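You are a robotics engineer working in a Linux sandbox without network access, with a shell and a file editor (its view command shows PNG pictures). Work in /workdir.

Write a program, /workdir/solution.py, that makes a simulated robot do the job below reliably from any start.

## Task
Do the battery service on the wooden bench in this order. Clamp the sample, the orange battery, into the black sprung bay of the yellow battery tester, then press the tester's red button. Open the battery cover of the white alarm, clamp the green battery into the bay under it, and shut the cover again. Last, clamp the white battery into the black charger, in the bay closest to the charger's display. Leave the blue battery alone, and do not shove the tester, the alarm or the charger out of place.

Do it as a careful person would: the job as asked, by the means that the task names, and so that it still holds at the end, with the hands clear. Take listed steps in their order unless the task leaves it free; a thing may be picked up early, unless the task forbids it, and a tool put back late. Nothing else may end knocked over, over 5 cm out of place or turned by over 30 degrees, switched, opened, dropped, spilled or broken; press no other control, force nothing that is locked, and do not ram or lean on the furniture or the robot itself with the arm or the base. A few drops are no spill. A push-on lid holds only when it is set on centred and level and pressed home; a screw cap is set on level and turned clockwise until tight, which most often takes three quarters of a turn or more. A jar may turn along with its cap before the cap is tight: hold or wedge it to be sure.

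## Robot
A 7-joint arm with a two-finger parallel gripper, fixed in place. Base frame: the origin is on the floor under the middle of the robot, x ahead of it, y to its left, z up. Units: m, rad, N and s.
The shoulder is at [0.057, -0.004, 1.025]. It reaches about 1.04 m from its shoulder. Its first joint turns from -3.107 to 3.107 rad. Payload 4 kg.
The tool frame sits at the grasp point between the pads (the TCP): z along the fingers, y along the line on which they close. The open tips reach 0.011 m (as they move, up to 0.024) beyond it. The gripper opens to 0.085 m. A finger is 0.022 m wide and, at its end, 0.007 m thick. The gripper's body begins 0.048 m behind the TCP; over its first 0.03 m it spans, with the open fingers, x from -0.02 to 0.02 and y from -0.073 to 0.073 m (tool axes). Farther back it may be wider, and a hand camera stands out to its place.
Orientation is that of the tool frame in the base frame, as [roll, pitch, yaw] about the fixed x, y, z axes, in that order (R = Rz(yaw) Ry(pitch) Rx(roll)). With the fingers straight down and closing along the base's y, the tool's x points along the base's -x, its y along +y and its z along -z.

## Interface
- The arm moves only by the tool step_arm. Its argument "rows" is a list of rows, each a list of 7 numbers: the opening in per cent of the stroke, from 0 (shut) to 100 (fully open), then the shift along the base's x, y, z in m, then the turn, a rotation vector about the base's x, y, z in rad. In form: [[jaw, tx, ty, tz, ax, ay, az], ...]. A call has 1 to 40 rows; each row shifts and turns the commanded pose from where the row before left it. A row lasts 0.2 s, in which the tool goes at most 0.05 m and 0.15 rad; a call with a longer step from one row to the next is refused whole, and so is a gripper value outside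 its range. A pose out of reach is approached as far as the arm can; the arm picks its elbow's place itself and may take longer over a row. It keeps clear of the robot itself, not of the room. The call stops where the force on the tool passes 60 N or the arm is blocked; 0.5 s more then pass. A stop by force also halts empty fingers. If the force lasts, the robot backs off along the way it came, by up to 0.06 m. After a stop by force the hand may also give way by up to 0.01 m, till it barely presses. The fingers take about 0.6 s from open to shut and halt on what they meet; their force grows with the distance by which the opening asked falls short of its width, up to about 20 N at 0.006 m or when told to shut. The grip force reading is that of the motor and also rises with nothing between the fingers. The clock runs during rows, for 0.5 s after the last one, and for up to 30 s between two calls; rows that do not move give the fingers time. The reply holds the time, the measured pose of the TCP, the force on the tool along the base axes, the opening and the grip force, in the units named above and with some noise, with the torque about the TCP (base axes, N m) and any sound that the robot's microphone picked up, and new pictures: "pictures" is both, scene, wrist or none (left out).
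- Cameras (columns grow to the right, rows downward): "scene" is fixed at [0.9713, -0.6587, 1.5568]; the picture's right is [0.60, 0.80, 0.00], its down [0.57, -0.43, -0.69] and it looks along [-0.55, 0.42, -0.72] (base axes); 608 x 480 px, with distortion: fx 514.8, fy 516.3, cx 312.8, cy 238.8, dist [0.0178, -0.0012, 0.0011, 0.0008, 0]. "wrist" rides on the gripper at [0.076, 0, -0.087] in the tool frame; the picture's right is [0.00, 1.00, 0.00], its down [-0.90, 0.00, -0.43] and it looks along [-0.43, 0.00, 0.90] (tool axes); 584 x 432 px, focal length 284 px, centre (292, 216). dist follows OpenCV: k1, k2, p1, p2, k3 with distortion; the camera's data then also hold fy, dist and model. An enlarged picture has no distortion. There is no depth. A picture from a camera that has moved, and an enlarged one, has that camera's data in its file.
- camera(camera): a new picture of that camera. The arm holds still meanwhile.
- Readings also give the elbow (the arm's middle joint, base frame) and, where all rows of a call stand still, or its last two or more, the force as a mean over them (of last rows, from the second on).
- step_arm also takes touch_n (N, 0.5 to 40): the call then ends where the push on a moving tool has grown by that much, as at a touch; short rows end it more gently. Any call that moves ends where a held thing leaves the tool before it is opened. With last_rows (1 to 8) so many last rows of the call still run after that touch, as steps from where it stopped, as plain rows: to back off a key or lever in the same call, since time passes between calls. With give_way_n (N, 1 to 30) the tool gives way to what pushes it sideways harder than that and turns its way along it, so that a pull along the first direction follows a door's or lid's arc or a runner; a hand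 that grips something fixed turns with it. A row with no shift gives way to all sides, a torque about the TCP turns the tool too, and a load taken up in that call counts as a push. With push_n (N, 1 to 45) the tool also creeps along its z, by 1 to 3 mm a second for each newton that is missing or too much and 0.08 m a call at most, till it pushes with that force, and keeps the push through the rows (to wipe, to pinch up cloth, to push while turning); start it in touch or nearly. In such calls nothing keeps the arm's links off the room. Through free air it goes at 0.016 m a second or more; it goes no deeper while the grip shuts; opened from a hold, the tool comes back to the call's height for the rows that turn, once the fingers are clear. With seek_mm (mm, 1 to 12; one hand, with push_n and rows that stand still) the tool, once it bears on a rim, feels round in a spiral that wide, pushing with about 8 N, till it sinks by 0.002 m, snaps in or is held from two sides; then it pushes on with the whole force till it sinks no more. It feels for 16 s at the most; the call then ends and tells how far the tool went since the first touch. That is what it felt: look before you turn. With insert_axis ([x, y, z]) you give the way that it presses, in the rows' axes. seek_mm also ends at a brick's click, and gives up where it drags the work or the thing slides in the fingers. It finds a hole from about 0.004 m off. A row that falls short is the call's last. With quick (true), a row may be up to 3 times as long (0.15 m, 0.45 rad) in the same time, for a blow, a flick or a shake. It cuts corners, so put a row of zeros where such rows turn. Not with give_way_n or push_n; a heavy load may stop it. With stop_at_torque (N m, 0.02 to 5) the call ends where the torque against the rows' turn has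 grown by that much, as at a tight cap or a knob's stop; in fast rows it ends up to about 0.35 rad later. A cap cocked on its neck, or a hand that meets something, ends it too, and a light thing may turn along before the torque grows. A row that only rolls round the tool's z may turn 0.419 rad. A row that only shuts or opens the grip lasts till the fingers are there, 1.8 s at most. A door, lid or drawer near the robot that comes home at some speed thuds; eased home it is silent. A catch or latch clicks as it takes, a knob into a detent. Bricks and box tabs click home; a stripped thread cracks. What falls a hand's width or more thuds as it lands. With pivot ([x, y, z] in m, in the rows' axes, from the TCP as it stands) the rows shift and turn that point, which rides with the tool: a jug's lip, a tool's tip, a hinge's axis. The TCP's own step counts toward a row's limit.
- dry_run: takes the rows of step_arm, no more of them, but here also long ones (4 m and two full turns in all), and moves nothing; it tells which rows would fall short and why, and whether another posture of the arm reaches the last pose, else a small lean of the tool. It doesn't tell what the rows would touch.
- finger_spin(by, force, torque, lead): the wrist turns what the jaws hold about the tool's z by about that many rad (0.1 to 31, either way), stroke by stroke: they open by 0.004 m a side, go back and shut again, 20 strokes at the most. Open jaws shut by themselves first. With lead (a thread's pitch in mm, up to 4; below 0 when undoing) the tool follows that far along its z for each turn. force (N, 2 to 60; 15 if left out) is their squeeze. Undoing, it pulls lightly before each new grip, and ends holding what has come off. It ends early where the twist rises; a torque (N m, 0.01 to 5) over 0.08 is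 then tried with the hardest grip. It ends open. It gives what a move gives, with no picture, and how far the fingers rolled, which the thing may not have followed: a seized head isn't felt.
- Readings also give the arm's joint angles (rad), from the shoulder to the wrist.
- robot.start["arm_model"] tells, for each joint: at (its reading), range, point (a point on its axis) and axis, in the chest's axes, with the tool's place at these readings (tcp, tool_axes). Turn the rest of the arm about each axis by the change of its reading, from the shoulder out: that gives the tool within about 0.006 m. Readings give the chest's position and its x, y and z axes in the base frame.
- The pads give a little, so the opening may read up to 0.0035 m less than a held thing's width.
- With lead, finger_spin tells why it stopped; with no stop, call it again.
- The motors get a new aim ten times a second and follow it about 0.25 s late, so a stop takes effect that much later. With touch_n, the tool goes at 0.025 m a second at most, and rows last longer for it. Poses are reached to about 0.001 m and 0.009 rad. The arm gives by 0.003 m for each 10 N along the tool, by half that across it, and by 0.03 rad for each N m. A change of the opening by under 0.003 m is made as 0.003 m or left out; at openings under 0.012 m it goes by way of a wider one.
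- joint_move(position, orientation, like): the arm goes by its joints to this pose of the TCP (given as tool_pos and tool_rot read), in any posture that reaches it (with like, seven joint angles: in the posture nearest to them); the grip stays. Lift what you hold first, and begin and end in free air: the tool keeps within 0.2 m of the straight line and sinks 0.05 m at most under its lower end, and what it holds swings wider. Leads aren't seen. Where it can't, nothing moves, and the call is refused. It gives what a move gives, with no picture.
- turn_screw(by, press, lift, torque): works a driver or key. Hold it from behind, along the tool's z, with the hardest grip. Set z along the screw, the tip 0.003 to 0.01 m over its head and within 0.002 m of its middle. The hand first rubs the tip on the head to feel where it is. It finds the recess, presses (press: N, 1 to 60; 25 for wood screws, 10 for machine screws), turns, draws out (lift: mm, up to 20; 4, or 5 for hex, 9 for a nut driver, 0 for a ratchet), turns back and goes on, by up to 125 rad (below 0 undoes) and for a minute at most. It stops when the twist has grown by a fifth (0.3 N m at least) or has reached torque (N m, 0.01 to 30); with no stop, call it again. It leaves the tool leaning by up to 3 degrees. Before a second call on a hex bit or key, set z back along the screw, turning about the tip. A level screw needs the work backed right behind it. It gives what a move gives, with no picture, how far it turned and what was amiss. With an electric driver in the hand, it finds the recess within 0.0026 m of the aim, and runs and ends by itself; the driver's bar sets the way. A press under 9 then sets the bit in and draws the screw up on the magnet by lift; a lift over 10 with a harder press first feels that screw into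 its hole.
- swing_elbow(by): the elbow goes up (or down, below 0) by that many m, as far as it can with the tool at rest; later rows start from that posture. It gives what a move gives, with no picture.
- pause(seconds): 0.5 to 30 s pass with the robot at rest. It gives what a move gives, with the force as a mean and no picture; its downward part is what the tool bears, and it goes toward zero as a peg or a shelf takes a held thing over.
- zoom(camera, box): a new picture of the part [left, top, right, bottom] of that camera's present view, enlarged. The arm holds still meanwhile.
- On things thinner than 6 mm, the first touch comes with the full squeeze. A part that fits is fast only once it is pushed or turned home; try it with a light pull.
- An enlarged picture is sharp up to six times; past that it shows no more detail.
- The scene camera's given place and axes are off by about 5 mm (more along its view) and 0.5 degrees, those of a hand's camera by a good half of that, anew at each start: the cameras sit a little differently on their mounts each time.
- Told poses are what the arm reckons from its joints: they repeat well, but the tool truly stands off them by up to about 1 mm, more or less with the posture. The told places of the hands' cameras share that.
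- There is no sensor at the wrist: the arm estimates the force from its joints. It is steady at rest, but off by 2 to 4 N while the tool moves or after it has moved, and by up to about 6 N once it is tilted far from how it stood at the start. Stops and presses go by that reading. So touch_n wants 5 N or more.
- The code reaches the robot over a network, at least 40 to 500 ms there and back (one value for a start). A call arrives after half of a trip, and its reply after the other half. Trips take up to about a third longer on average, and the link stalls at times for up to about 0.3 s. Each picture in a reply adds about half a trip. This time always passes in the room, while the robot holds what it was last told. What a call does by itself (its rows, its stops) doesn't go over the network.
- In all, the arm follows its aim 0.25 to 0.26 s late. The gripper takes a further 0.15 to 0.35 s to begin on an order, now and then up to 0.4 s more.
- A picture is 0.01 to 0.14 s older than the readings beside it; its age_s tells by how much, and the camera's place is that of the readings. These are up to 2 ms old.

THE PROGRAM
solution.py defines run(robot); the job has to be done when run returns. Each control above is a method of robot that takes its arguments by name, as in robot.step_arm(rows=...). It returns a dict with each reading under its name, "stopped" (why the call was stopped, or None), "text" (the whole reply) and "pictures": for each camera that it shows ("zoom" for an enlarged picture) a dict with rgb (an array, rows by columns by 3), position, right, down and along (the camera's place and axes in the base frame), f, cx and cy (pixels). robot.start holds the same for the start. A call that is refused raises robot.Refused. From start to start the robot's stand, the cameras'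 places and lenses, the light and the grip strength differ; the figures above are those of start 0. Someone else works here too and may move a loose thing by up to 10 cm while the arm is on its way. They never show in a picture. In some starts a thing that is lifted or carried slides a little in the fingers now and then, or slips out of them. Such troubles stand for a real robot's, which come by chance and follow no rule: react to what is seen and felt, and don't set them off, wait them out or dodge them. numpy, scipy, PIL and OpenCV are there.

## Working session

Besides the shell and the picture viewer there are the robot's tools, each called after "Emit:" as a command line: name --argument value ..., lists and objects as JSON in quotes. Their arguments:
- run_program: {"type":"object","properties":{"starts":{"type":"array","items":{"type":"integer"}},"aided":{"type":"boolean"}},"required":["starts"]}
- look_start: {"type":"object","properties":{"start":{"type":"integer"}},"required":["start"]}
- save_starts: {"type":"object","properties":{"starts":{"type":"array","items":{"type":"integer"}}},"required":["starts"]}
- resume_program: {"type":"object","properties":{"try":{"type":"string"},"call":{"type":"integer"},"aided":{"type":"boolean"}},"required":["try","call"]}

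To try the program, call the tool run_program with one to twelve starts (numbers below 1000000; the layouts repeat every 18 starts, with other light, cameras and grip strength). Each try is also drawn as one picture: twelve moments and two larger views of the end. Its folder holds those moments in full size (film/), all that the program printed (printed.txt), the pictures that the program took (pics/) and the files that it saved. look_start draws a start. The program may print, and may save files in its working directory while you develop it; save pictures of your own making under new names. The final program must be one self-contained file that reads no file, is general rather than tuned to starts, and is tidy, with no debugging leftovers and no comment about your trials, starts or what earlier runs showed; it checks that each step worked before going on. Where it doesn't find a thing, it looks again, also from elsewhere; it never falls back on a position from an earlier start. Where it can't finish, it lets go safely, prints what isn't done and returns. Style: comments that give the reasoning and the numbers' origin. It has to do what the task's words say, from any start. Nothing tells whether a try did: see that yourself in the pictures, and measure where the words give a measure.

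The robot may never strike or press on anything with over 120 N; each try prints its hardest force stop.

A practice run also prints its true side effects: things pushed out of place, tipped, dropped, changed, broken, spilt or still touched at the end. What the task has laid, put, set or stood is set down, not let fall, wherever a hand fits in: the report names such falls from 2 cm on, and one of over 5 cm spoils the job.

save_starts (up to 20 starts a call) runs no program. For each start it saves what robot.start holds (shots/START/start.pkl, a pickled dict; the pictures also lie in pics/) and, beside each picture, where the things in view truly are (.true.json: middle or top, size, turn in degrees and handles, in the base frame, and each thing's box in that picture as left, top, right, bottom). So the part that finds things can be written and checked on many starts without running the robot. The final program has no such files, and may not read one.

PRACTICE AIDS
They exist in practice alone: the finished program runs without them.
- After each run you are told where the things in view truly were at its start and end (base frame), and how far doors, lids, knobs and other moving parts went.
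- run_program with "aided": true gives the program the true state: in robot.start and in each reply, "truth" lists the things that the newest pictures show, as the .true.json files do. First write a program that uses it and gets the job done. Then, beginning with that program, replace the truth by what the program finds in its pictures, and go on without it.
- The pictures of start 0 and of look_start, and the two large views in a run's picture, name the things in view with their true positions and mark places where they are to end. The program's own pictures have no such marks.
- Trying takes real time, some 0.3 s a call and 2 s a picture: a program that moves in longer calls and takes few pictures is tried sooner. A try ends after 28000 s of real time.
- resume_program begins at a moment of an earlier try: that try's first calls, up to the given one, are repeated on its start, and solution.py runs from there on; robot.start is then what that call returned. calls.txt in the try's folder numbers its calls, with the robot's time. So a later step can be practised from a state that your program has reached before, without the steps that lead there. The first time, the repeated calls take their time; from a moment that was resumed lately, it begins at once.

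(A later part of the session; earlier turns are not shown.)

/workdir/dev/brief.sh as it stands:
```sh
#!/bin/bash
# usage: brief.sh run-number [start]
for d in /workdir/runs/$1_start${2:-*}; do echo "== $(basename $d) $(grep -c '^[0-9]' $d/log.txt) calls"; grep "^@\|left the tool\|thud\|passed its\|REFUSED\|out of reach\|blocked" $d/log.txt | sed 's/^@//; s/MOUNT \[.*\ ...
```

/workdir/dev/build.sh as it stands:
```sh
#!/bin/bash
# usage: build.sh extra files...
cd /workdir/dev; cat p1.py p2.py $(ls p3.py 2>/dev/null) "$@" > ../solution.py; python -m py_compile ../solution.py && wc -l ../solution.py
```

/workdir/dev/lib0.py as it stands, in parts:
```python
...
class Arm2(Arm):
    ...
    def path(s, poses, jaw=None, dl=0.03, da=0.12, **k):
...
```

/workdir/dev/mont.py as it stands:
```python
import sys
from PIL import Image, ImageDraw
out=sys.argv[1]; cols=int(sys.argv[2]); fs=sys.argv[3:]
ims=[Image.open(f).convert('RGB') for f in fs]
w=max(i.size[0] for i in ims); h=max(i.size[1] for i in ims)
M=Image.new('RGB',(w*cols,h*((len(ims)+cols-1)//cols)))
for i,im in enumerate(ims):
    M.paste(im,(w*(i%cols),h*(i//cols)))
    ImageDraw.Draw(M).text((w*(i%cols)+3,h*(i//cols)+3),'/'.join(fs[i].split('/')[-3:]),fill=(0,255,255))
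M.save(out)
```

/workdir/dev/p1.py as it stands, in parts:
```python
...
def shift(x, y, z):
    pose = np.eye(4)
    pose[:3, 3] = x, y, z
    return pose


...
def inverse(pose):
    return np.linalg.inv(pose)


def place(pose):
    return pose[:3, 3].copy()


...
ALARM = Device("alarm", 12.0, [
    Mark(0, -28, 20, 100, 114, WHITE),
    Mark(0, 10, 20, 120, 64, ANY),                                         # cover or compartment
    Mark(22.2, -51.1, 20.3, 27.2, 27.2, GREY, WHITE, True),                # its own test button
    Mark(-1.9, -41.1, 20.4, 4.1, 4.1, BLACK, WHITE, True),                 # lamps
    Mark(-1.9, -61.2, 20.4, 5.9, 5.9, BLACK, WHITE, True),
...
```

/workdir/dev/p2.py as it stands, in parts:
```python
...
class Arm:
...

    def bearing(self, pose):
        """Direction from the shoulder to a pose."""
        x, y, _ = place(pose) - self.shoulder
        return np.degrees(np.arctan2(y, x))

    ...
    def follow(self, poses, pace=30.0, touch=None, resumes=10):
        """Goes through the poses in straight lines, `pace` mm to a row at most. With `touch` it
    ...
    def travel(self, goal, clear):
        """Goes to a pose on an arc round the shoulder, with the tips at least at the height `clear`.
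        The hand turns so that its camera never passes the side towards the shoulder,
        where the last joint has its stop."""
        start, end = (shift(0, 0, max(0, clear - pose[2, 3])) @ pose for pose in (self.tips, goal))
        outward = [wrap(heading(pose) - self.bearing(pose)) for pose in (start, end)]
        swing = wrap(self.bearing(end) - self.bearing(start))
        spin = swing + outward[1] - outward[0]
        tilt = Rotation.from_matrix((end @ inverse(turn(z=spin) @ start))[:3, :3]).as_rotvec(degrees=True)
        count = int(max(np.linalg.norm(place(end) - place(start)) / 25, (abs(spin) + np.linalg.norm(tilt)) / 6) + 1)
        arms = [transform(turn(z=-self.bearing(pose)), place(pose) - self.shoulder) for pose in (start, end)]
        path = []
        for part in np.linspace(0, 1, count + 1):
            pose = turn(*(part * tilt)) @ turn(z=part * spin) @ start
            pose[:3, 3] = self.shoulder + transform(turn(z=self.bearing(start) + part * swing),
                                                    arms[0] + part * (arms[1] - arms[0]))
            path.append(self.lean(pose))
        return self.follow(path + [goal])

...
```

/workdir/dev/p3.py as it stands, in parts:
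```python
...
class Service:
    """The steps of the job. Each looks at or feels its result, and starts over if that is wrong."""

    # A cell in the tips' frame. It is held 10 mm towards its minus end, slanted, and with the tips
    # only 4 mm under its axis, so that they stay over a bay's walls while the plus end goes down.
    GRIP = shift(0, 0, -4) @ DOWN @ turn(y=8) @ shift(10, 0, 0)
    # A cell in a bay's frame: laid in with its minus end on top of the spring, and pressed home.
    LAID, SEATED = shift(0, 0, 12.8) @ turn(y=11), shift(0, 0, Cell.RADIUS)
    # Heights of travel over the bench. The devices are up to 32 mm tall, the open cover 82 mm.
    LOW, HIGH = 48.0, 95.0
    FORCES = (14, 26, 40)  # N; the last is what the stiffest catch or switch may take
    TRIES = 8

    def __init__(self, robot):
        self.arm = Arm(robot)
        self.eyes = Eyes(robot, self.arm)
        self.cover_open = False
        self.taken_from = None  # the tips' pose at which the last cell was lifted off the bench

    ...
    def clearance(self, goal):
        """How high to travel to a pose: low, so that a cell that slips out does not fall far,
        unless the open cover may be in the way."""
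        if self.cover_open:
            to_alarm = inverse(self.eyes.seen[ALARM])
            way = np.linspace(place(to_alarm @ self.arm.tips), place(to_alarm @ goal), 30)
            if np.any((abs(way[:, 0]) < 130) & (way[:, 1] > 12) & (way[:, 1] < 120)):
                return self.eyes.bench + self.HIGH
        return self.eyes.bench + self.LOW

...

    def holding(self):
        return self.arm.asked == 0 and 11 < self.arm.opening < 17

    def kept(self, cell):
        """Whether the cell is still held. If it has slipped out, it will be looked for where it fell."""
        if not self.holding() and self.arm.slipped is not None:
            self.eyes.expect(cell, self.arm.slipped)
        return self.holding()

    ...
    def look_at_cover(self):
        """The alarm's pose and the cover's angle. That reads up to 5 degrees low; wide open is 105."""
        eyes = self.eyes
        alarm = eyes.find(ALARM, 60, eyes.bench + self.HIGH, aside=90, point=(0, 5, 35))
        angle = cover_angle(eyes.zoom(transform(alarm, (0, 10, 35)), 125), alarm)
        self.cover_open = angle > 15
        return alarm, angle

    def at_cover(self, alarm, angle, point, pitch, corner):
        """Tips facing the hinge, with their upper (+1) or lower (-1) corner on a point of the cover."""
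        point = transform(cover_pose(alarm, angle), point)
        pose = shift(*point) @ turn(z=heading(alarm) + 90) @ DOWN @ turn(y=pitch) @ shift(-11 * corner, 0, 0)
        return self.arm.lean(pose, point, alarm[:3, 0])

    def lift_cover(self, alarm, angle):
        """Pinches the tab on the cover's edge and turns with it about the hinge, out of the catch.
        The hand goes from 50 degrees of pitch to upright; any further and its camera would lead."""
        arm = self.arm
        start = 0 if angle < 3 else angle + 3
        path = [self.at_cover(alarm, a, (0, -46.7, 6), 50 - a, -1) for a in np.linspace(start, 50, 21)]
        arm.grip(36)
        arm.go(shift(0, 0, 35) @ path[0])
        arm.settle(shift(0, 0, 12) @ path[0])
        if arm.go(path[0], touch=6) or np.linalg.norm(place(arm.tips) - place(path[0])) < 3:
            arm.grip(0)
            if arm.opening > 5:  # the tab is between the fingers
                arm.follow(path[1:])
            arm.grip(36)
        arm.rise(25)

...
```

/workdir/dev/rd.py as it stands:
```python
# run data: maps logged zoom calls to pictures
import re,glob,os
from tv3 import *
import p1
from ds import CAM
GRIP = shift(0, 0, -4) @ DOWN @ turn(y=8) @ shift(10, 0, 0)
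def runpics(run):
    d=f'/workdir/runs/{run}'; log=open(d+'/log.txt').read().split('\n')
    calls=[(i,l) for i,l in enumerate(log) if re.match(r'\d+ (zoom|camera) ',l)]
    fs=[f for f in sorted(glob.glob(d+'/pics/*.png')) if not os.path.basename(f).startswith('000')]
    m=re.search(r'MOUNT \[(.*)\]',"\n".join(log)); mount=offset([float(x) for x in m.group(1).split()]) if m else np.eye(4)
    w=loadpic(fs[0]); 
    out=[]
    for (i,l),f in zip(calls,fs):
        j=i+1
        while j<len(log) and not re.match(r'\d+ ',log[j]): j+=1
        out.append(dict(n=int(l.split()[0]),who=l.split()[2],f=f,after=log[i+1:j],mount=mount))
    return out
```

Emit:
run_program --starts '[101,202,303,404,505,606]'

```text
start 101: the program ran to its end; ended at 373 s after 224 calls; force stops 0; side effects: none; picture: runs/021_start101/film.png
truly, at the start (base frame, m): rechargeable battery middle [0.413, -0.237, 0.857], turned 135.0 degrees; battery tester bay top [0.447, -0.037, 0.866], turned 45.0 degrees; battery tester test button middle [0.492, -0.045, 0.868], slid to -0.0 (shut 0.0, open 0.002); alarm battery cover middle [0.352, -0.487, 0.882], turned to -0.0 degrees (shut 0.0, open 105.0); rechargeable battery middle [0.258, -0.293, 0.857], turned -45.0 degrees; alarm battery bay top [0.351, -0.485, 0.862], turned -135.0 degrees; rechargeable battery middle [0.336, -0.159, 0.857], turned 135.0 degrees; charger front bay top [0.643, -0.41, 0.87], turned -135.0 degrees; battery tester middle [0.461, -0.051, 0.863], turned 45.0 degrees; rechargeable battery middle [0.244, -0.209, 0.857], turned 135.0 degrees; blusher brush middle [0.608, -0.099, 0.863], turned 50.0 degrees; foundation brush middle [0.651, -0.141, 0.86], turned 50.0 degrees; brush washer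 power button middle [0.722, -0.248, 0.89], slid to -0.0 (shut 0.0, open 0.002); alarm test button middle [0.299, -0.465, 0.884], slid to -0.0 (shut 0.0, open 0.002); carbon monoxide alarm middle [0.331, -0.465, 0.866], turned -135.0 degrees; battery charger middle [0.647, -0.414, 0.865], turned -135.0 degrees
truly, at the end (base frame, m): rechargeable battery middle [0.45, -0.034, 0.873], turned -46.0 degrees; battery tester bay top [0.45, -0.035, 0.866], turned 44.0 degrees; battery tester test button middle [0.495, -0.044, 0.868], slid to -0.0 (shut 0.0, open 0.002); alarm battery cover middle [0.357, -0.496, 0.882], turned to -0.0 degrees (shut 0.0, open 105.0); alarm battery bay top [0.356, -0.494, 0.862], turned -136.0 degrees; rechargeable battery middle [0.642, -0.413, 0.877], turned 135.0 degrees; charger front bay top [0.642, -0.412, 0.87], turned -135.0 degrees; charger rear bay spring middle [0.685, -0.418, 0.876], slid to -0.0 (shut 0.0, open 0.002); battery charger middle [0.645, -0.415, 0.865], turned -135.0 degrees; brush washer ribbed disc middle [0.771, -0.297, 0.894], turned to -0.0 degrees (shut 0.0, open 360.0); toothbrush head middle [0.55, -0.543, 1.05], turned -135.0 degrees; brush washer power button middle [0.722, -0.248, 0.89], slid to -0.0 (shut 0.0, open 0.002); brush washer middle [0.762, -0.288, 0.898], turned -135.0 degrees; electric toothbrush middle [0.552, -0.544, 0.937], turned -135.0 degrees; battery charger cord middle [0.762, -0.494, 0.86]; battery charger plug middle [0.833, -0.529, 0.921], turned -135.0 degrees
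truly, parts that move: battery tester test button slides from 0 (shut) to 2 (open) mm: -0 at the start, -0 to 1.5 on the way, -0 at the end; alarm battery cover turns from 0 (shut) to 105 (open) degrees: -0 at the start, -0 to 105 on the way, -0 at the end; brush washer power button slides from 0 (shut) to 2 (open) mm: -0 at the start, -0 to -0 on the way, -0 at the end; alarm test button slides from 0 (shut) to 2 (open) mm: -0 at the start, -0 to -0 on the way, -0 at the end; battery tester bay spring slides from 0 (shut) to 2 (open) mm: -0 at the start, -0 to -0 on the way, -0 at the end; charger front bay spring slides from 0 (shut) to 2 (open) mm: -0 at the start, -0 to -0 on the way, -0 at the end; steriliser box start button slides from 0 (shut) to 2 (open) mm: -0 at the start, -0 to -0 on the way, -0 at the end; alarm battery bay spring slides from 0 (shut) to 2 (open) mm: -0 at the start, -0 to 1.4 on the way, 1.4 at the end
The battery service is done.

start 202: the program ran to its end; ended at 399 s after 220 calls; force stops 0; side effects: none; picture: runs/021_start202/film.png
truly, at the start (base frame, m): rechargeable battery middle [0.413, -0.237, 0.857], turned 135.0 degrees; battery tester bay top [0.447, -0.037, 0.866], turned 45.0 degrees; battery tester test button middle [0.492, -0.045, 0.868], slid to -0.0 (shut 0.0, open 0.002); alarm battery cover middle [0.352, -0.487, 0.882], turned to -0.0 degrees (shut 0.0, open 105.0); rechargeable battery middle [0.258, -0.293, 0.857], turned -45.0 degrees; alarm battery bay top [0.351, -0.485, 0.862], turned -135.0 degrees; rechargeable battery middle [0.336, -0.159, 0.857], turned 135.0 degrees; charger front bay top [0.643, -0.41, 0.87], turned -135.0 degrees; rechargeable battery middle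 [0.244, -0.209, 0.857], turned 135.0 degrees; alarm test button middle [0.299, -0.465, 0.884], slid to -0.0 (shut 0.0, open 0.002); carbon monoxide alarm middle [0.33, -0.465, 0.866], turned -135.0 degrees; toothbrush head middle [0.55, -0.543, 1.05], turned -135.0 degrees; electric toothbrush power button middle [0.54, -0.534, 0.957], slid to -0.0 (shut 0.0, open 0.002); battery tester middle [0.461, -0.051, 0.863], turned 45.0 degrees; electric toothbrush middle [0.551, -0.545, 0.937], turned -135.0 degrees; battery charger middle [0.647, -0.414, 0.865], turned -135.0 degrees
truly, at the end (base frame, m): rechargeable battery middle [0.449, -0.034, 0.873], turned -45.0 degrees; battery tester bay top [0.449, -0.035, 0.866], turned 44.0 degrees; battery tester test button middle [0.494, -0.044, 0.868], slid to -0.0 (shut 0.0, open 0.002); alarm battery cover middle [0.355, -0.495, 0.882], turned to -0.0 degrees (shut 0.0, open 105.0); alarm battery bay top [0.353, -0.493, 0.862], turned -136.0 degrees; rechargeable battery middle [0.642, -0.413, 0.877], turned 135.0 degrees; charger front bay top [0.642, -0.412, 0.87], turned -135.0 degrees; charger rear bay spring middle [0.685, -0.419, 0.876], slid to -0.0 (shut 0.0, open 0.002); battery charger middle [0.645, -0.416, 0.865], turned -135.0 degrees; brush washer ribbed disc middle [0.771, -0.297, 0.894], turned to -0.0 degrees (shut 0.0, open 360.0); toothbrush head middle [0.55, -0.543, 1.05], turned -135.0 degrees; brush washer power button middle [0.722, -0.248, 0.89], slid to -0.0 (shut 0.0, open 0.002); brush washer middle [0.762, -0.288, 0.898], turned -135.0 degrees; electric toothbrush power button middle [0.54, -0.534, 0.957], slid to -0.0 (shut 0.0, open 0.002); electric toothbrush middle [0.551, -0.545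, 0.937], turned -135.0 degrees; battery charger cord middle [0.762, -0.494, 0.86]
truly, parts that move: battery tester test button slides from 0 (shut) to 2 (open) mm: -0 at the start, -0 to 1.1 on the way, -0 at the end; alarm battery cover turns from 0 (shut) to 105 (open) degrees: -0 at the start, -0 to 104.8 on the way, -0 at the end; alarm test button slides from 0 (shut) to 2 (open) mm: -0 at the start, -0 to -0 on the way, -0 at the end; electric toothbrush power button slides from 0 (shut) to 2 (open) mm: -0 at the start, -0 to -0 on the way, -0 at the end; battery tester bay spring slides from 0 (shut) to 2 (open) mm: -0 at the start, -0 to -0 on the way, -0 at the end; brush washer power button slides from 0 (shut) to 2 (open) mm: -0 at the start, -0 to -0 on the way, -0 at the end; charger front bay spring slides from 0 (shut) to 2 (open) mm: -0 at the start, -0 to 1.6 on the way, 1.5 at the end; steriliser box start button slides from 0 (shut) to 2 (open) mm: -0 at the start, -0 to -0 on the way, -0 at the end
The battery service is done.

start 303: the program ran to its end; ended at 393 s after 221 calls; force stops 0; side effects: none; picture: runs/021_start303/film.png
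truly, at the start (base frame, m): rechargeable battery middle [0.449, -0.273, 0.857], turned 135.0 degrees; battery tester bay top [0.482, -0.072, 0.866], turned 45.0 degrees; battery tester test button middle [0.527, -0.081, 0.868], slid to -0.0 (shut 0.0, open 0.002); alarm battery cover middle [0.388, -0.522, 0.882], turned to -0.0 degrees (shut 0.0, open 105.0); rechargeable battery middle [0.294, -0.329, 0.857], turned -45.0 degrees; alarm battery bay top [0.386, -0.521, 0.862], turned -135.0 degrees; rechargeable battery middle [0.371, -0.195, 0.857], turned 135.0 degrees; charger front bay top [0.679, -0.446, 0.87], turned -135.0 degrees; battery tester middle [0.497, -0.087, 0.863], turned 45.0 degrees; rechargeable battery middle [0.279, -0.244, 0.857], turned 135.0 degrees; blusher brush middle [0.643, -0.134, 0.863], turned 50.0 degrees; foundation brush middle [0.686, -0.177, 0.86], turned 50.0 degrees; brush washer power button middle [0.757, -0.284, 0.89], slid to -0.0 (shut 0.0, open 0.002); carbon monoxide alarm middle [0.366, -0.5, 0.866], turned -135.0 degrees; alarm test button middle [0.334, -0.5, 0.884], slid to -0.0 (shut 0.0, open 0.002)
truly, at the end (base frame, m): rechargeable battery middle [0.486, -0.069, 0.873], turned -46.0 degrees; battery tester bay top [0.485, -0.07, 0.866], turned 43.0 degrees; battery tester test button middle [0.53, -0.08, 0.868], slid to -0.0 (shut 0.0, open 0.002); alarm battery cover middle [0.392, -0.531, 0.882], turned to -0.0 degrees (shut 0.0, open 105.0); alarm battery bay top [0.39, -0.529, 0.862], turned -137.0 degrees; rechargeable battery middle [0.679, -0.448, 0.877], turned 135.0 degrees; charger front bay top [0.678, -0.446, 0.87], turned -135.0 degrees; charger rear bay spring middle [0.721, -0.453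, 0.876], slid to -0.0 (shut 0.0, open 0.002); battery charger middle [0.682, -0.45, 0.865], turned -135.0 degrees; brush washer ribbed disc middle [0.806, -0.333, 0.894], turned to -0.0 degrees (shut 0.0, open 360.0); toothbrush head middle [0.585, -0.578, 1.05], turned -135.0 degrees; brush washer power button middle [0.757, -0.284, 0.89], slid to -0.0 (shut 0.0, open 0.002); brush washer middle [0.797, -0.324, 0.898], turned -135.0 degrees; electric toothbrush power button middle [0.576, -0.569, 0.957], slid to -0.0 (shut 0.0, open 0.002); electric toothbrush middle [0.587, -0.58, 0.937], turned -135.0 degrees; battery charger cord middle [0.797, -0.529, 0.86]
truly, parts that move: battery tester test button slides from 0 (shut) to 2 (open) mm: -0 at the start, -0 to 1.7 on the way, -0 at the end; alarm battery cover turns from 0 (shut) to 105 (open) degrees: -0 at the start, -0 to 105 on the way, -0 at the end; brush washer power button slides from 0 (shut) to 2 (open) mm: -0 at the start, -0 to -0 on the way, -0 at the end; alarm test button slides from 0 (shut) to 2 (open) mm: -0 at the start, -0 to -0 on the way, -0 at the end; battery tester bay spring slides from 0 (shut) to 2 (open) mm: -0 at the start, -0 to -0 on the way, -0 at the end; charger front bay spring slides from 0 (shut) to 2 (open) mm: -0 at the start, -0 to 1.5 on the way, 1.5 at the end; steriliser box start button slides from 0 (shut) to 2 (open) mm: -0 at the start, -0 to -0 on the way, -0 at the end; electric toothbrush power button slides from 0 (shut) to 2 (open) mm: -0 at the start, -0 to -0 on the way, -0 at the end
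The battery service is done.

start 404: the program ran to its end; ended at 430 s after 225 calls; force stops 0; side effects: none; picture: runs/021_start404/film.png
truly, at the start (base frame, m): rechargeable battery middle [0.449, -0.273, 0.857], turned 135.0 degrees; battery tester bay top [0.482, -0.072, 0.866], turned 45.0 degrees; battery tester test button middle [0.527, -0.081, 0.868], slid to -0.0 (shut 0.0, open 0.002); alarm battery cover middle [0.388, -0.522, 0.882], turned to -0.0 degrees (shut 0.0, open 105.0); rechargeable battery middle [0.294, -0.329, 0.857], turned -45.0 degrees; alarm battery bay top [0.386, -0.521, 0.862], turned -135.0 degrees; rechargeable battery middle [0.371, -0.195, 0.857], turned 135.0 degrees; charger front bay top [0.679, -0.446, 0.87], turned -135.0 degrees; alarm test button middle [0.334, -0.5, 0.884], slid to -0.0 (shut 0.0, open 0.002); carbon monoxide alarm middle [0.366, -0.5, 0.866], turned -135.0 degrees; rechargeable battery middle [0.279, -0.244, 0.857], turned 135.0 degrees; toothbrush head middle [0.585, -0.578, 1.05], turned -135.0 degrees; dental retainer middle [0.479, -0.649, 0.855], turned -135.0 degrees; electric toothbrush middle [0.587, -0.58, 0.937], turned -135.0 degrees
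truly, at the end (base frame, m): rechargeable battery middle [0.484, -0.068, 0.873], turned -45.0 degrees; battery tester bay top [0.484, -0.069, 0.866], turned 44.0 degrees; battery tester test button middle [0.529, -0.078, 0.868], slid to -0.0 (shut 0.0, open 0.002); alarm battery cover middle [0.392, -0.532, 0.882], turned to -0.0 degrees (shut 0.0, open 105.0); alarm battery bay top [0.391, -0.53, 0.862], turned -137.0 degrees; rechargeable battery middle [0.679, -0.448, 0.877], turned 135.0 degrees; charger front bay top [0.678, -0.447, 0.87], turned -135.0 degrees; charger rear bay spring middle [0.721, -0.454, 0.876], slid to -0.0 (shut 0.0, open 0.002); battery charger middle [0.682, -0.451, 0.865], turned -135.0 degrees; brush washer ribbed disc middle [0.806, -0.333, 0.894], turned to -0.0 degrees (shut 0.0, open 360.0); toothbrush head middle [0.585, -0.578, 1.05], turned -135.0 degrees; brush washer power button middle [0.757, -0.284, 0.89], slid to -0.0 (shut 0.0, open 0.002); brush washer middle [0.797, -0.324, 0.898], turned -135.0 degrees; electric toothbrush middle [0.587, -0.58, 0.937], turned -135.0 degrees; battery charger cord middle [0.797, -0.529, 0.86]; battery charger plug middle [0.868, -0.564, 0.921], turned -135.0 degrees
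truly, parts that move: battery tester test button slides from 0 (shut) to 2 (open) mm: -0 at the start, -0 to 1.8 on the way, -0 at the end; alarm battery cover turns from 0 (shut) to 105 (open) degrees: -0 at the start, -0 to 105 on the way, -0 at the end; alarm test button slides from 0 (shut) to 2 (open) mm: -0 at the start, -0 to -0 on the way, -0 at the end; battery tester bay spring slides from 0 (shut) to 2 (open) mm: -0 at the start, -0 to -0 on the way, -0 at the end; brush washer power button slides from 0 (shut) to 2 (open) mm: -0 at the start, -0 to -0 on the way, -0 at the end; charger front bay spring slides from 0 (shut) to 2 (open) mm: -0 at the start, -0 to 1.5 on the way, 1.4 at the end; steriliser box start button slides from 0 (shut) to 2 (open) mm: -0 at the start, -0 to -0 on the way, -0 at the end; electric toothbrush power button slides from 0 (shut) to 2 (open) mm: -0 at the start, -0 to -0 on the way, -0 at the end
The battery service is done.

start 505: the program ran to its end; ended at 368 s after 219 calls; force stops 0; side effects: none; picture: runs/021_start505/film.png
truly, at the start (base frame, m): rechargeable battery middle [0.413, -0.237, 0.857], turned 135.0 degrees; battery tester bay top [0.447, -0.037, 0.866], turned 45.0 degrees; battery tester test button middle [0.492, -0.045, 0.868], slid to -0.0 (shut 0.0, open 0.002); alarm battery cover middle [0.352, -0.487, 0.882], turned to -0.0 degrees (shut 0.0, open 105.0); rechargeable battery middle [0.258, -0.293, 0.857], turned -45.0 degrees; alarm battery bay top [0.351, -0.485, 0.862], turned -135.0 degrees; rechargeable battery middle [0.336, -0.159, 0.857], turned 135.0 degrees; charger front bay top [0.643, -0.41, 0.87], turned -135.0 degrees; alarm test button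 middle [0.299, -0.465, 0.884], slid to -0.0 (shut 0.0, open 0.002); carbon monoxide alarm middle [0.33, -0.465, 0.866], turned -135.0 degrees; rechargeable battery middle [0.244, -0.209, 0.857], turned 135.0 degrees; toothbrush head middle [0.55, -0.543, 1.05], turned -135.0 degrees; dental retainer middle [0.444, -0.614, 0.855], turned -135.0 degrees; electric toothbrush middle [0.551, -0.545, 0.937], turned -135.0 degrees
truly, at the end (base frame, m): rechargeable battery middle [0.449, -0.034, 0.873], turned -45.0 degrees; battery tester bay top [0.449, -0.034, 0.866], turned 44.0 degrees; battery tester test button middle [0.494, -0.043, 0.868], slid to -0.0 (shut 0.0, open 0.002); alarm battery cover middle [0.356, -0.494, 0.882], turned to -0.0 degrees (shut 0.0, open 105.0); alarm battery bay top [0.354, -0.493, 0.862], turned -136.0 degrees; rechargeable battery middle [0.642, -0.412, 0.877], turned 136.0 degrees; charger front bay top [0.643, -0.412, 0.87], turned -135.0 degrees; charger rear bay spring middle [0.686, -0.418, 0.876], slid to -0.0 (shut 0.0, open 0.002); battery charger middle [0.646, -0.415, 0.865], turned -135.0 degrees; brush washer ribbed disc middle [0.771, -0.297, 0.894], turned to -0.0 degrees (shut 0.0, open 360.0); toothbrush head middle [0.55, -0.543, 1.05], turned -135.0 degrees; brush washer power button middle [0.722, -0.248, 0.89], slid to -0.0 (shut 0.0, open 0.002); brush washer middle [0.762, -0.288, 0.898], turned -135.0 degrees; electric toothbrush middle [0.551, -0.545, 0.937], turned -135.0 degrees; battery charger cord middle [0.762, -0.494, 0.86]; battery charger plug middle [0.833, -0.529, 0.921], turned -135.0 degrees
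truly, parts that move: battery tester test button slides from 0 (shut) to 2 (open) mm: -0 at the start, -0 to 1.4 on the way, -0 at the end; alarm battery cover turns from 0 (shut) to 105 (open) degrees: -0 at the start, -0 to 104.6 on the way, -0 at the end; alarm test button slides from 0 (shut) to 2 (open) mm: -0 at the start, -0 to -0 on the way, -0 at the end; battery tester bay spring slides from 0 (shut) to 2 (open) mm: -0 at the start, -0 to -0 on the way, -0 at the end; brush washer power button slides from 0 (shut) to 2 (open) mm: -0 at the start, -0 to -0 on the way, -0 at the end; charger front bay spring slides from 0 (shut) to 2 (open) mm: -0 at the start, -0 to 1.5 on the way, 1.5 at the end; alarm battery bay spring slides from 0 (shut) to 2 (open) mm: -0 at the start, -0 to 1.4 on the way, 1.4 at the end; charger rear bay spring slides from 0 (shut) to 2 (open) mm: -0 at the start, -0 to -0 on the way, -0 at the end
The battery service is done.

start 606: the program ran to its end; ended at 399 s after 221 calls; force stops 0; side effects: none; picture: runs/021_start606/film.png
truly, at the start (base frame, m): rechargeable battery middle [0.449, -0.273, 0.857], turned 135.0 degrees; battery tester bay top [0.482, -0.072, 0.866], turned 45.0 degrees; battery tester test button middle [0.527, -0.081, 0.868], slid to -0.0 (shut 0.0, open 0.002); alarm battery cover middle [0.388, -0.522, 0.882], turned to -0.0 degrees (shut 0.0, open 105.0); rechargeable battery middle [0.294, -0.329, 0.857], turned -45.0 degrees; alarm battery bay top [0.386, -0.521, 0.862], turned -135.0 degrees; rechargeable battery middle [0.371, -0.195, 0.857], turned 135.0 degrees; charger front bay top [0.679, -0.446, 0.87], turned -135.0 degrees; rechargeable battery middle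 [0.279, -0.244, 0.857], turned 135.0 degrees; battery tester middle [0.497, -0.087, 0.863], turned 45.0 degrees; blusher brush middle [0.643, -0.134, 0.863], turned 50.0 degrees; alarm test button middle [0.334, -0.5, 0.884], slid to -0.0 (shut 0.0, open 0.002); carbon monoxide alarm middle [0.366, -0.5, 0.866], turned -135.0 degrees; foundation brush middle [0.686, -0.177, 0.86], turned 50.0 degrees; toothbrush head middle [0.585, -0.578, 1.05], turned -135.0 degrees; brush washer power button middle [0.757, -0.284, 0.89], slid to -0.0 (shut 0.0, open 0.002)
truly, at the end (base frame, m): rechargeable battery middle [0.484, -0.069, 0.873], turned -45.0 degrees; battery tester bay top [0.484, -0.07, 0.866], turned 44.0 degrees; alarm battery cover middle [0.391, -0.528, 0.882], turned to -0.0 degrees (shut 0.0, open 105.0); alarm battery bay top [0.389, -0.526, 0.862], turned -135.0 degrees; rechargeable battery middle [0.678, -0.448, 0.877], turned 134.0 degrees; charger front bay top [0.678, -0.447, 0.87], turned -135.0 degrees; charger rear bay spring middle [0.721, -0.453, 0.876], slid to -0.0 (shut 0.0, open 0.002); battery charger middle [0.681, -0.45, 0.865], turned -135.0 degrees; brush washer ribbed disc middle [0.806, -0.333, 0.894], turned to -0.0 degrees (shut 0.0, open 360.0); toothbrush head middle [0.585, -0.578, 1.05], turned -135.0 degrees; brush washer power button middle [0.757, -0.284, 0.89], slid to -0.0 (shut 0.0, open 0.002); brush washer middle [0.797, -0.324, 0.898], turned -135.0 degrees; electric toothbrush middle [0.587, -0.58, 0.937], turned -135.0 degrees; battery charger cord middle [0.797, -0.529, 0.86]; battery charger plug middle [0.868, -0.564, 0.921], turned -135.0 degrees; toothbrush charger middle [0.587, -0.58, 0.866], turned -135.0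 degrees
truly, parts that move: battery tester test button slides from 0 (shut) to 2 (open) mm: -0 at the start, -0 to 1.8 on the way, -0 at the end; alarm battery cover turns from 0 (shut) to 105 (open) degrees: -0 at the start, -0 to 105 on the way, -0 at the end; alarm test button slides from 0 (shut) to 2 (open) mm: -0 at the start, -0 to -0 on the way, -0 at the end; brush washer power button slides from 0 (shut) to 2 (open) mm: -0 at the start, -0 to -0 on the way, -0 at the end; battery tester bay spring slides from 0 (shut) to 2 (open) mm: -0 at the start, -0 to -0 on the way, -0 at the end; charger front bay spring slides from 0 (shut) to 2 (open) mm: -0 at the start, -0 to 1.6 on the way, 1.6 at the end; steriliser box start button slides from 0 (shut) to 2 (open) mm: -0 at the start, -0 to -0 on the way, -0 at the end; electric toothbrush power button slides from 0 (shut) to 2 (open) mm: -0 at the start, -0 to -0 on the way, -0 at the end
The battery service is done.
```

```bash
cd /workdir/dev && ./brief.sh 021
```

```text
== 021_start101 224 calls
bench 849.9
touch -0.3;PICK ora True;hand -0.5 q0.94;lay True;bay -0.0 -0.0 1.1 q0.70;18N -0.3;18N -0.7;LEFT:rise;seated True;bay -0.2 -0.2 0.4 q0.95;14N -1.8c;BUTTON;cover -1;cover 47;cover 100
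touch 0.0;PICK gre True;hand -0.0 q0.92;lay True;bay -0.0 0.5 0.7 q0.94;18N -0.8;LEFT:rise;18N -0.6;seated True;bay -0.1 0.8 0.2 q0.91;cover 100;cover 14;14N 3.4;26N -0.3c;latch True;cover -1
touch -0.2;PICK whi True;hand -0.0 q0.92;lay True;bay 0.1 0.8 -0.5 q0.94;18N -0.3;18N -0.1;seated True;bay -0.3 0.6 -0.2 q0.94;
The battery service is done.
== 021_start202 220 calls
bench 849.8
touch -0.3;PICK ora True;hand 0.2 q0.86;lay True;bay -0.1 -0.1 0.8 q0.99;18N -0.9;LEFT:rise;18N -0.9;LEFT:rise;seated True;bay -0.1 -0.2 0.8 q0.94;14N -1.8c;BUTTON;cover -1;cover 44;cover 99
touch -0.1;PICK gre True;hand -0.8 q0.94;lay True;bay 0.3 -0.4 0.4 q0.94;18N -0.3;18N -0.1;LEFT:rise;seated True;bay -0.0 0.9 -1.1 q0.96;cover 103;cover 10;14N 3.9;26N 0.0c;latch True;cover 0
touch 0.5;PICK whi True;hand 0.5 q0.92;lay True;bay 0.3 0.3 -0.5 q0.94;18N -0.7;18N -0.6;seated True;bay 0.3 1.1 -0.4 q0.98;
The battery service is done.
== 021_start303 221 calls
bench 849.9
touch -0.2;PICK ora True;hand -0.3 q0.84;lay True;bay -0.2 0.5 0.9 q0.97;18N 5.0;LEFT:rise;18N -0.4;18N -0.5;LEFT:rise;seated True;bay -0.1 -0.3 1.0 q0.96;14N -2.1c;BUTTON;cover -1;cover 45;cover 103
touch -0.3;PICK gre True;hand -0.0 q0.94;lay True;bay 0.2 -0.2 0.1 q0.97;18N -0.5;LEFT:rise;18N -0.5;seated True;bay -0.0 1.1 0.5 q0.95;cover 103;cover 13;14N 3.9;26N -0.2c;latch True;cover 0
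touch 0.2;PICK whi True;hand 0.1 q0.66;lay True;bay 0.2 1.2 -0.7 q0.98;18N -0.5;18N -1.1;seated True;bay 0.2 1.3 0.1 q0.95;
The battery service is done.
== 021_start404 225 calls
bench 849.4
touch 0.1;PICK ora True;hand -0.3 q0.84;lay True;bay 0.0 0.1 1.1 q0.97;18N 5.4;LEFT:rise;18N -0.7;18N -0.5;seated True;bay -0.0 -0.1 1.3 q0.95;14N -2.0c;BUTTON;cover -2;cover 40;cover 100
touch 0.2;PICK gre True;hand 0.1 q0.90;lay True;bay 0.1 -0.5 0.1 q0.83;18N -0.7;18N -0.6;seated True;bay -0.1 0.4 -0.6 q0.95;cover 100;cover 12;14N -0.2c;latch True;cover 0
touch -0.1;PICK whi True;hand -0.0 q0.84;lay True;bay 0.5 0.8 -1.1 q0.94;18N -1.0;18N -1.1;seated True;bay 0.1 1.3 0.1 q0.98;
The battery service is done.
== 021_start505 219 calls
bench 849.5
touch -0.0;PICK ora True;hand 0.4 q0.94;lay True;bay -0.1 -0.5 1.4 q0.82;18N -0.3;LEFT:rise;18N -0.5;LEFT:rise;seated True;bay -0.0 -0.4 1.1 q0.95;14N -1.5c;BUTTON;cover -1;cover 46;cover 100
touch -0.2;PICK gre True;hand 0.3 q0.94;lay True;bay 0.0 -0.0 0.5 q0.97;18N -0.1;18N 0.0;seated True;bay -0.1 -0.2 -0.3 q0.84;cover 100;cover 11;14N 3.7;26N 0.1c;latch True;cover -2
touch 0.3;PICK whi True;hand -0.5 q0.84;lay True;bay 0.2 0.6 -0.1 q0.98;18N -1.0;18N -0.8;seated True;bay 0.1 -0.1 0.2 q0.95;
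The battery service is done.
== 021_start606 221 calls
bench 850.5
touch -0.6;PICK ora True;hand -0.6 q0.73;lay True;bay -0.1 -0.1 0.9 q1.00;18N -1.0;LEFT:rise;18N -1.1;LEFT:rise;seated True;bay 0.1 -0.1 0.8 q0.91;14N -2.5c;BUTTON;cover -1;cover 43;cover 103
touch -0.5;PICK gre True;hand 0.3 q0.90;lay True;bay 0.4 0.4 0.4 q0.92;18N -0.4;18N -0.3;seated True;bay 0.0 1.1 -0.3 q0.96;cover 103;cover 10;14N -0.2c;latch True;cover -1
touch 0.2;PICK whi True;hand -0.6 q0.74;lay True;bay 0.1 0.1 -1.0 q0.98;18N -1.0;18N -1.1;seated True;bay 0.1 0.6 -1.2 q0.97;
The battery service is done.
```

```bash
cd /workdir/dev && cat > al.py <<'EOF'
import re,sys,glob,numpy as np
for d in sorted(glob.glob(f'/workdir/runs/{sys.argv[1]}_start*')):
    L=open(d+'/log.txt').read().split('\n'); out={'alarm':[],'tester':[],'charger':[]}; cur=None
    for i,l in enumerate(L):
        m=re.match(r' +search (alarm|tester|charger)',l)
        if m and 'measure<find' in L[i-1]:
            F=[]; j=i+1
            while ' fit ' in L[j]: F.append([float(x) for x in re.findall(r'-?\d+\.?\d*',L[j])]); j+=1
            f=max(F,key=lambda v:v[-1]); out[m[1]].append((L[i-1].split('<')[-1][:4],f))
    for k in sys.argv[2:]:
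        f0=out[k][0][1]; a=np.radians(f0[3]); R=np.array([[np.cos(a),np.sin(a)],[-np.sin(a),np.cos(a)]])
        print(d.split('_')[-1],k,' '.join(f"{w}({p[0]:.1f},{p[1]:.1f},{f[3]-f0[3]:.1f})" for w,f in out[k][1:] for p in [R@np.subtract(f[:2],f0[:2])]))
EOF
python al.py 021 alarm tester
```

```text
start101 alarm look(-0.5,2.3,-0.2) look(-0.4,3.8,-0.3) lay(-0.1,3.8,-0.3) in_b(2.3,2.4,-1.1) in_b(3.2,6.0,-1.1) look(2.6,6.3,-1.2) look(2.9,5.9,-1.3) look(-1.4,7.9,4.0) look(3.1,10.2,-0.9)
start101 tester in_b(2.5,0.3,-1.1) in_b(3.5,-0.3,-1.2) pres(3.4,-0.4,-1.1)
start202 alarm look(-0.3,3.4,0.3) look(-0.2,4.7,0.2) lay(-0.5,5.0,0.2) in_b(2.7,3.3,-0.5) in_b(3.1,4.6,-0.5) look(3.3,4.3,-0.7) look(3.4,4.4,-0.6) look(3.7,7.7,-0.8)
start202 tester in_b(1.8,0.4,-0.8) in_b(2.7,0.2,-0.9) pres(2.8,0.1,-0.8)
start303 alarm look(0.6,3.6,-0.9) look(0.2,4.1,-0.8) lay(0.2,4.3,-0.8) in_b(2.5,3.0,-1.5) in_b(2.6,6.5,-1.4) look(2.8,6.7,-1.5) look(2.8,6.3,-1.7) look(2.9,8.7,-1.6)
start303 tester in_b(2.5,0.2,-0.8) in_b(4.0,-0.4,-2.2) pres(4.0,-0.5,-2.1)
start404 alarm look(0.4,4.5,-0.9) look(0.0,5.9,-0.8) lay(0.5,5.9,-0.7) in_b(2.2,5.0,-1.6) in_b(3.3,9.3,-1.6) look(3.4,9.3,-1.7) look(3.5,9.0,-1.8) look(3.7,10.4,-1.7)
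start404 tester in_b(2.7,0.2,-0.9) in_b(3.2,1.3,-0.7) pres(3.1,1.4,-0.7)
start505 alarm look(-0.5,1.8,-0.1) look(-0.4,3.0,-0.2) lay(-0.6,3.2,0.1) in_b(1.5,3.0,-0.6) in_b(1.8,4.5,-0.6) look(1.8,4.0,-0.7) look(2.0,4.3,-0.8) look(2.8,7.5,-0.7)
start505 tester in_b(2.8,0.4,-1.1) in_b(3.6,0.6,-1.3) pres(3.6,0.6,-1.3)
start606 alarm look(-0.2,3.7,0.1) look(-0.2,4.8,-0.1) lay(-0.1,5.2,0.2) in_b(1.3,3.5,0.0) in_b(1.7,5.3,-0.3) look(1.7,5.2,-0.3) look(1.5,5.1,-0.5) look(2.1,6.1,-0.6)
start606 tester in_b(2.2,0.4,-0.9) in_b(2.8,0.2,-0.9) pres(2.8,0.2,-0.9)
```

View /workdir/runs/021_start404/film.png

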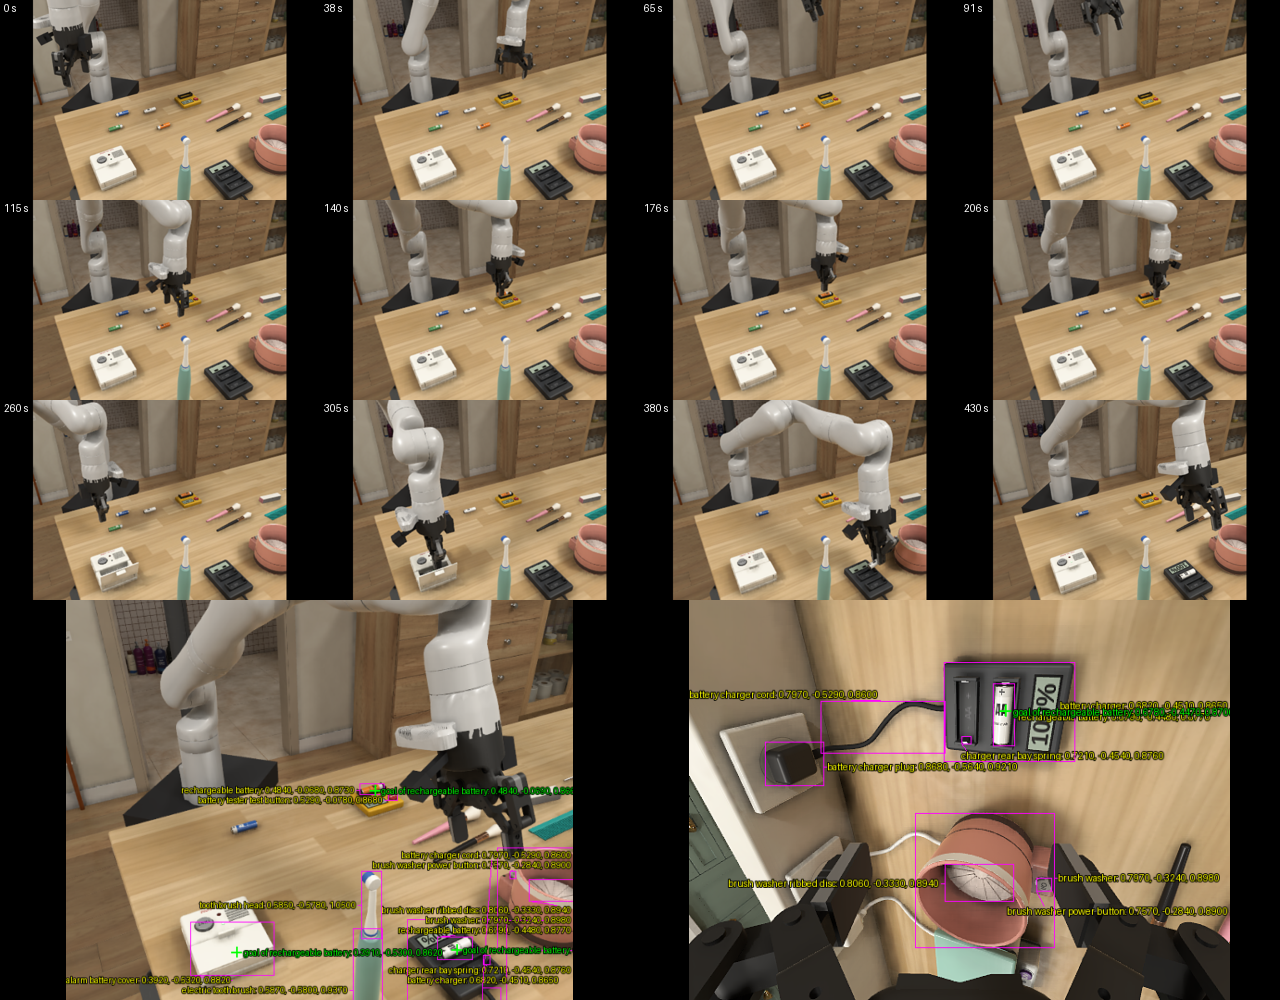

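```bash
cd /workdir/dev && cat > mv.py <<'EOF'
import re,sys,glob,numpy as np
NOM={'orange':(519,-273),'green':(364,-329),'white':(442,-195),'tester':(553,-72),'alarm':(457,-521),'charger':(749,-446)}
for run in sys.argv[1:]:
  for d in sorted(glob.glob(f'/workdir/runs/{run}_start*')):
    L=open(d+'/log.txt').read().split('\n'); out={k:[] for k in NOM}
    for i,l in enumerate(L):
        m=re.match(r' +search (\w+)',l)
        if m and 'measure<' in L[i-1]:
            F=[]; j=i+1
            while j<len(L) and ' fit ' in L[j]: F.append([float(x) for x in re.findall(r'-?\d+\.?\d*',L[j])]); j+=1
            if F and 'scan' not in L[i-1]: out[m[1]].append(max(F,key=lambda v:v[-1]))
            elif 'scan' not in L[i-1]: out[m[1]].append([0,0,0,0,0])
    if not out['tester']: continue
    off=np.subtract(out['tester'][0][:2],NOM['tester'])
    print(d.split('/')[-1],' '.join(f"{k[:3]} {max(np.linalg.norm(np.subtract(f[:2],NOM[k])-off) for f in v):.0f} q{min(f[-1] for f in v):.2f}" for k,v in out.items() if v))
EOF
python mv.py 020 021; cd ../runs/021_start404; python ../../dev/mont.py /tmp/a.png 3 $(python - <<'EOF'
import sys; sys.path.insert(0,'/workdir/dev')
from rd import *
A=runpics('021_start404'); f=[a['f'] for a in A if a['who'].startswith('zoom<in_bay')]; print(f[1],f[3],f[5])
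EOF
)
```

```text
020_start12 ora 1 q0.97 gre 0 q0.90 whi 0 q0.95 tes 6 q0.96 ala 7 q0.88 cha 1 q0.78
020_start17 ora 1 q0.97 gre 0 q0.88 whi 4 q0.70 tes 3 q0.92 ala 6 q0.92 cha 1 q0.78
020_start18 ora 1 q0.99 gre 0 q0.84 whi 4 q0.70 tes 3 q0.90 ala 4 q0.89 cha 1 q0.79
020_start20 ora 2 q0.97 gre 1 q0.91 whi 5 q0.70 tes 4 q0.91 ala 6 q0.88 cha 3 q0.77
020_start21 ora 1 q0.95 gre 1 q0.87 whi 0 q0.94 tes 3 q0.91 ala 5 q0.89 cha 2 q0.79
021_start101 ora 1 q0.97 gre 0 q0.84 whi 0 q0.97 tes 3 q0.90 ala 11 q0.55 cha 2 q0.76
021_start202 ora 2 q1.00 gre 1 q0.84 whi 1 q0.98 tes 3 q0.88 ala 8 q0.90 cha 3 q0.76
021_start303 ora 1 q0.97 gre 0 q0.91 whi 1 q0.95 tes 4 q0.91 ala 9 q0.86 cha 1 q0.77
021_start404 ora 1 q1.00 gre 0 q0.84 whi 0 q1.00 tes 3 q0.91 ala 11 q0.89 cha 1 q0.78
021_start505 ora 1 q0.97 gre 1 q0.81 whi 0 q0.94 tes 4 q0.89 ala 8 q0.90 cha 2 q0.79
021_start606 ora 1 q0.97 gre 1 q0.87 whi 1 q0.98 tes 3 q0.89 ala 7 q0.88 cha 2 q0.78
```

View /tmp/a.png

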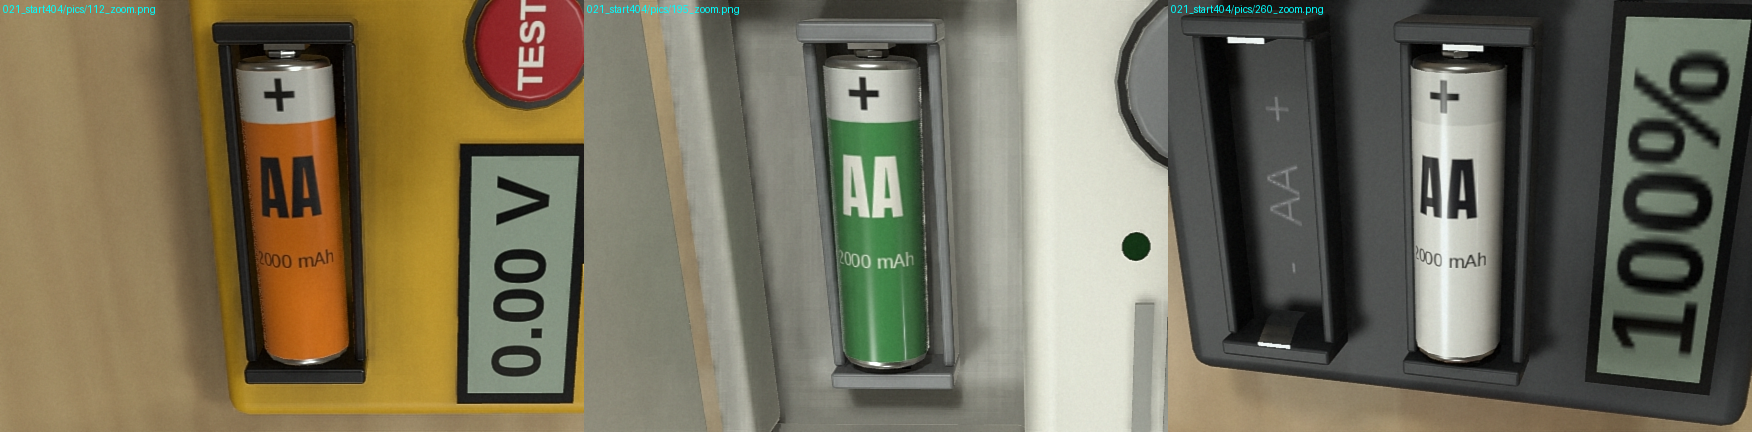

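```bash
cd /workdir/dev && python - <<'EOF'
s=open('p3.py').read()
s=s.replace('''    # Heights of travel over the bench. The devices are up to 32 mm tall, the open cover 82 mm.
    LOW, HIGH = 48.0, 95.0''','''    # Heights of the tips over the bench in travel; a held cell hangs 8 mm lower. The tab of the
    # alarm's cover stands 43 mm high when that is shut, and 82 mm when it is open.
    LOW, HIGH = 55.0, 95.0''')
s=s.replace("        self.cover_open = False\n","        self.open_alarm = None  # the alarm's pose while its cover stands open\n")
s=s.replace('''        if self.cover_open:
            to_alarm = inverse(self.eyes.seen[ALARM])
''','''        if self.open_alarm is not None:
            to_alarm = inverse(self.open_alarm)
''')
s=s.replace("        self.cover_open = angle > 15\n","        self.open_alarm = alarm if angle > 3 else None\n")
s=s.replace('''        path = [self.at_cover(alarm, a, (0, -46.7, 6), 50 - a, -1) for a in np.linspace(start, 50, 21)]
''','''        # The tab gives about 3 mm in the pads on the way; a path drawn in by that leaves the alarm in place.
        path = [self.at_cover(alarm @ shift(0, -3 * (a - start) / 50, 0), a, (0, -46.7, 6), 50 - a, -1)
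                for a in np.linspace(start, 50, 21)]
''')
open('p3.py','w').write(s)
s=open('p2.py').read()
s=s.replace('''        return self.follow(path + [goal])''','''        return self.follow(path + [goal], pace=15 if self.carrying() else 30)''')
s=s.replace('''    def bearing(self, pose):''','''    def carrying(self):
        """Whether the fingers, told to shut, have stopped on something at least as thick as a cell."""
        return self.asked == 0 and self.opening > 11

    def bearing(self, pose):''')
open('p2.py','w').write(s)
s=open('p3.py').read()
s=s.replace('''    def holding(self):
        return self.arm.asked == 0 and 11 < self.arm.opening < 17

''','').replace("self.holding()","self.arm.carrying()")
open('p3.py','w').write(s)
EOF
./build.sh dbg.py
```

```text
1169 ../solution.py
```

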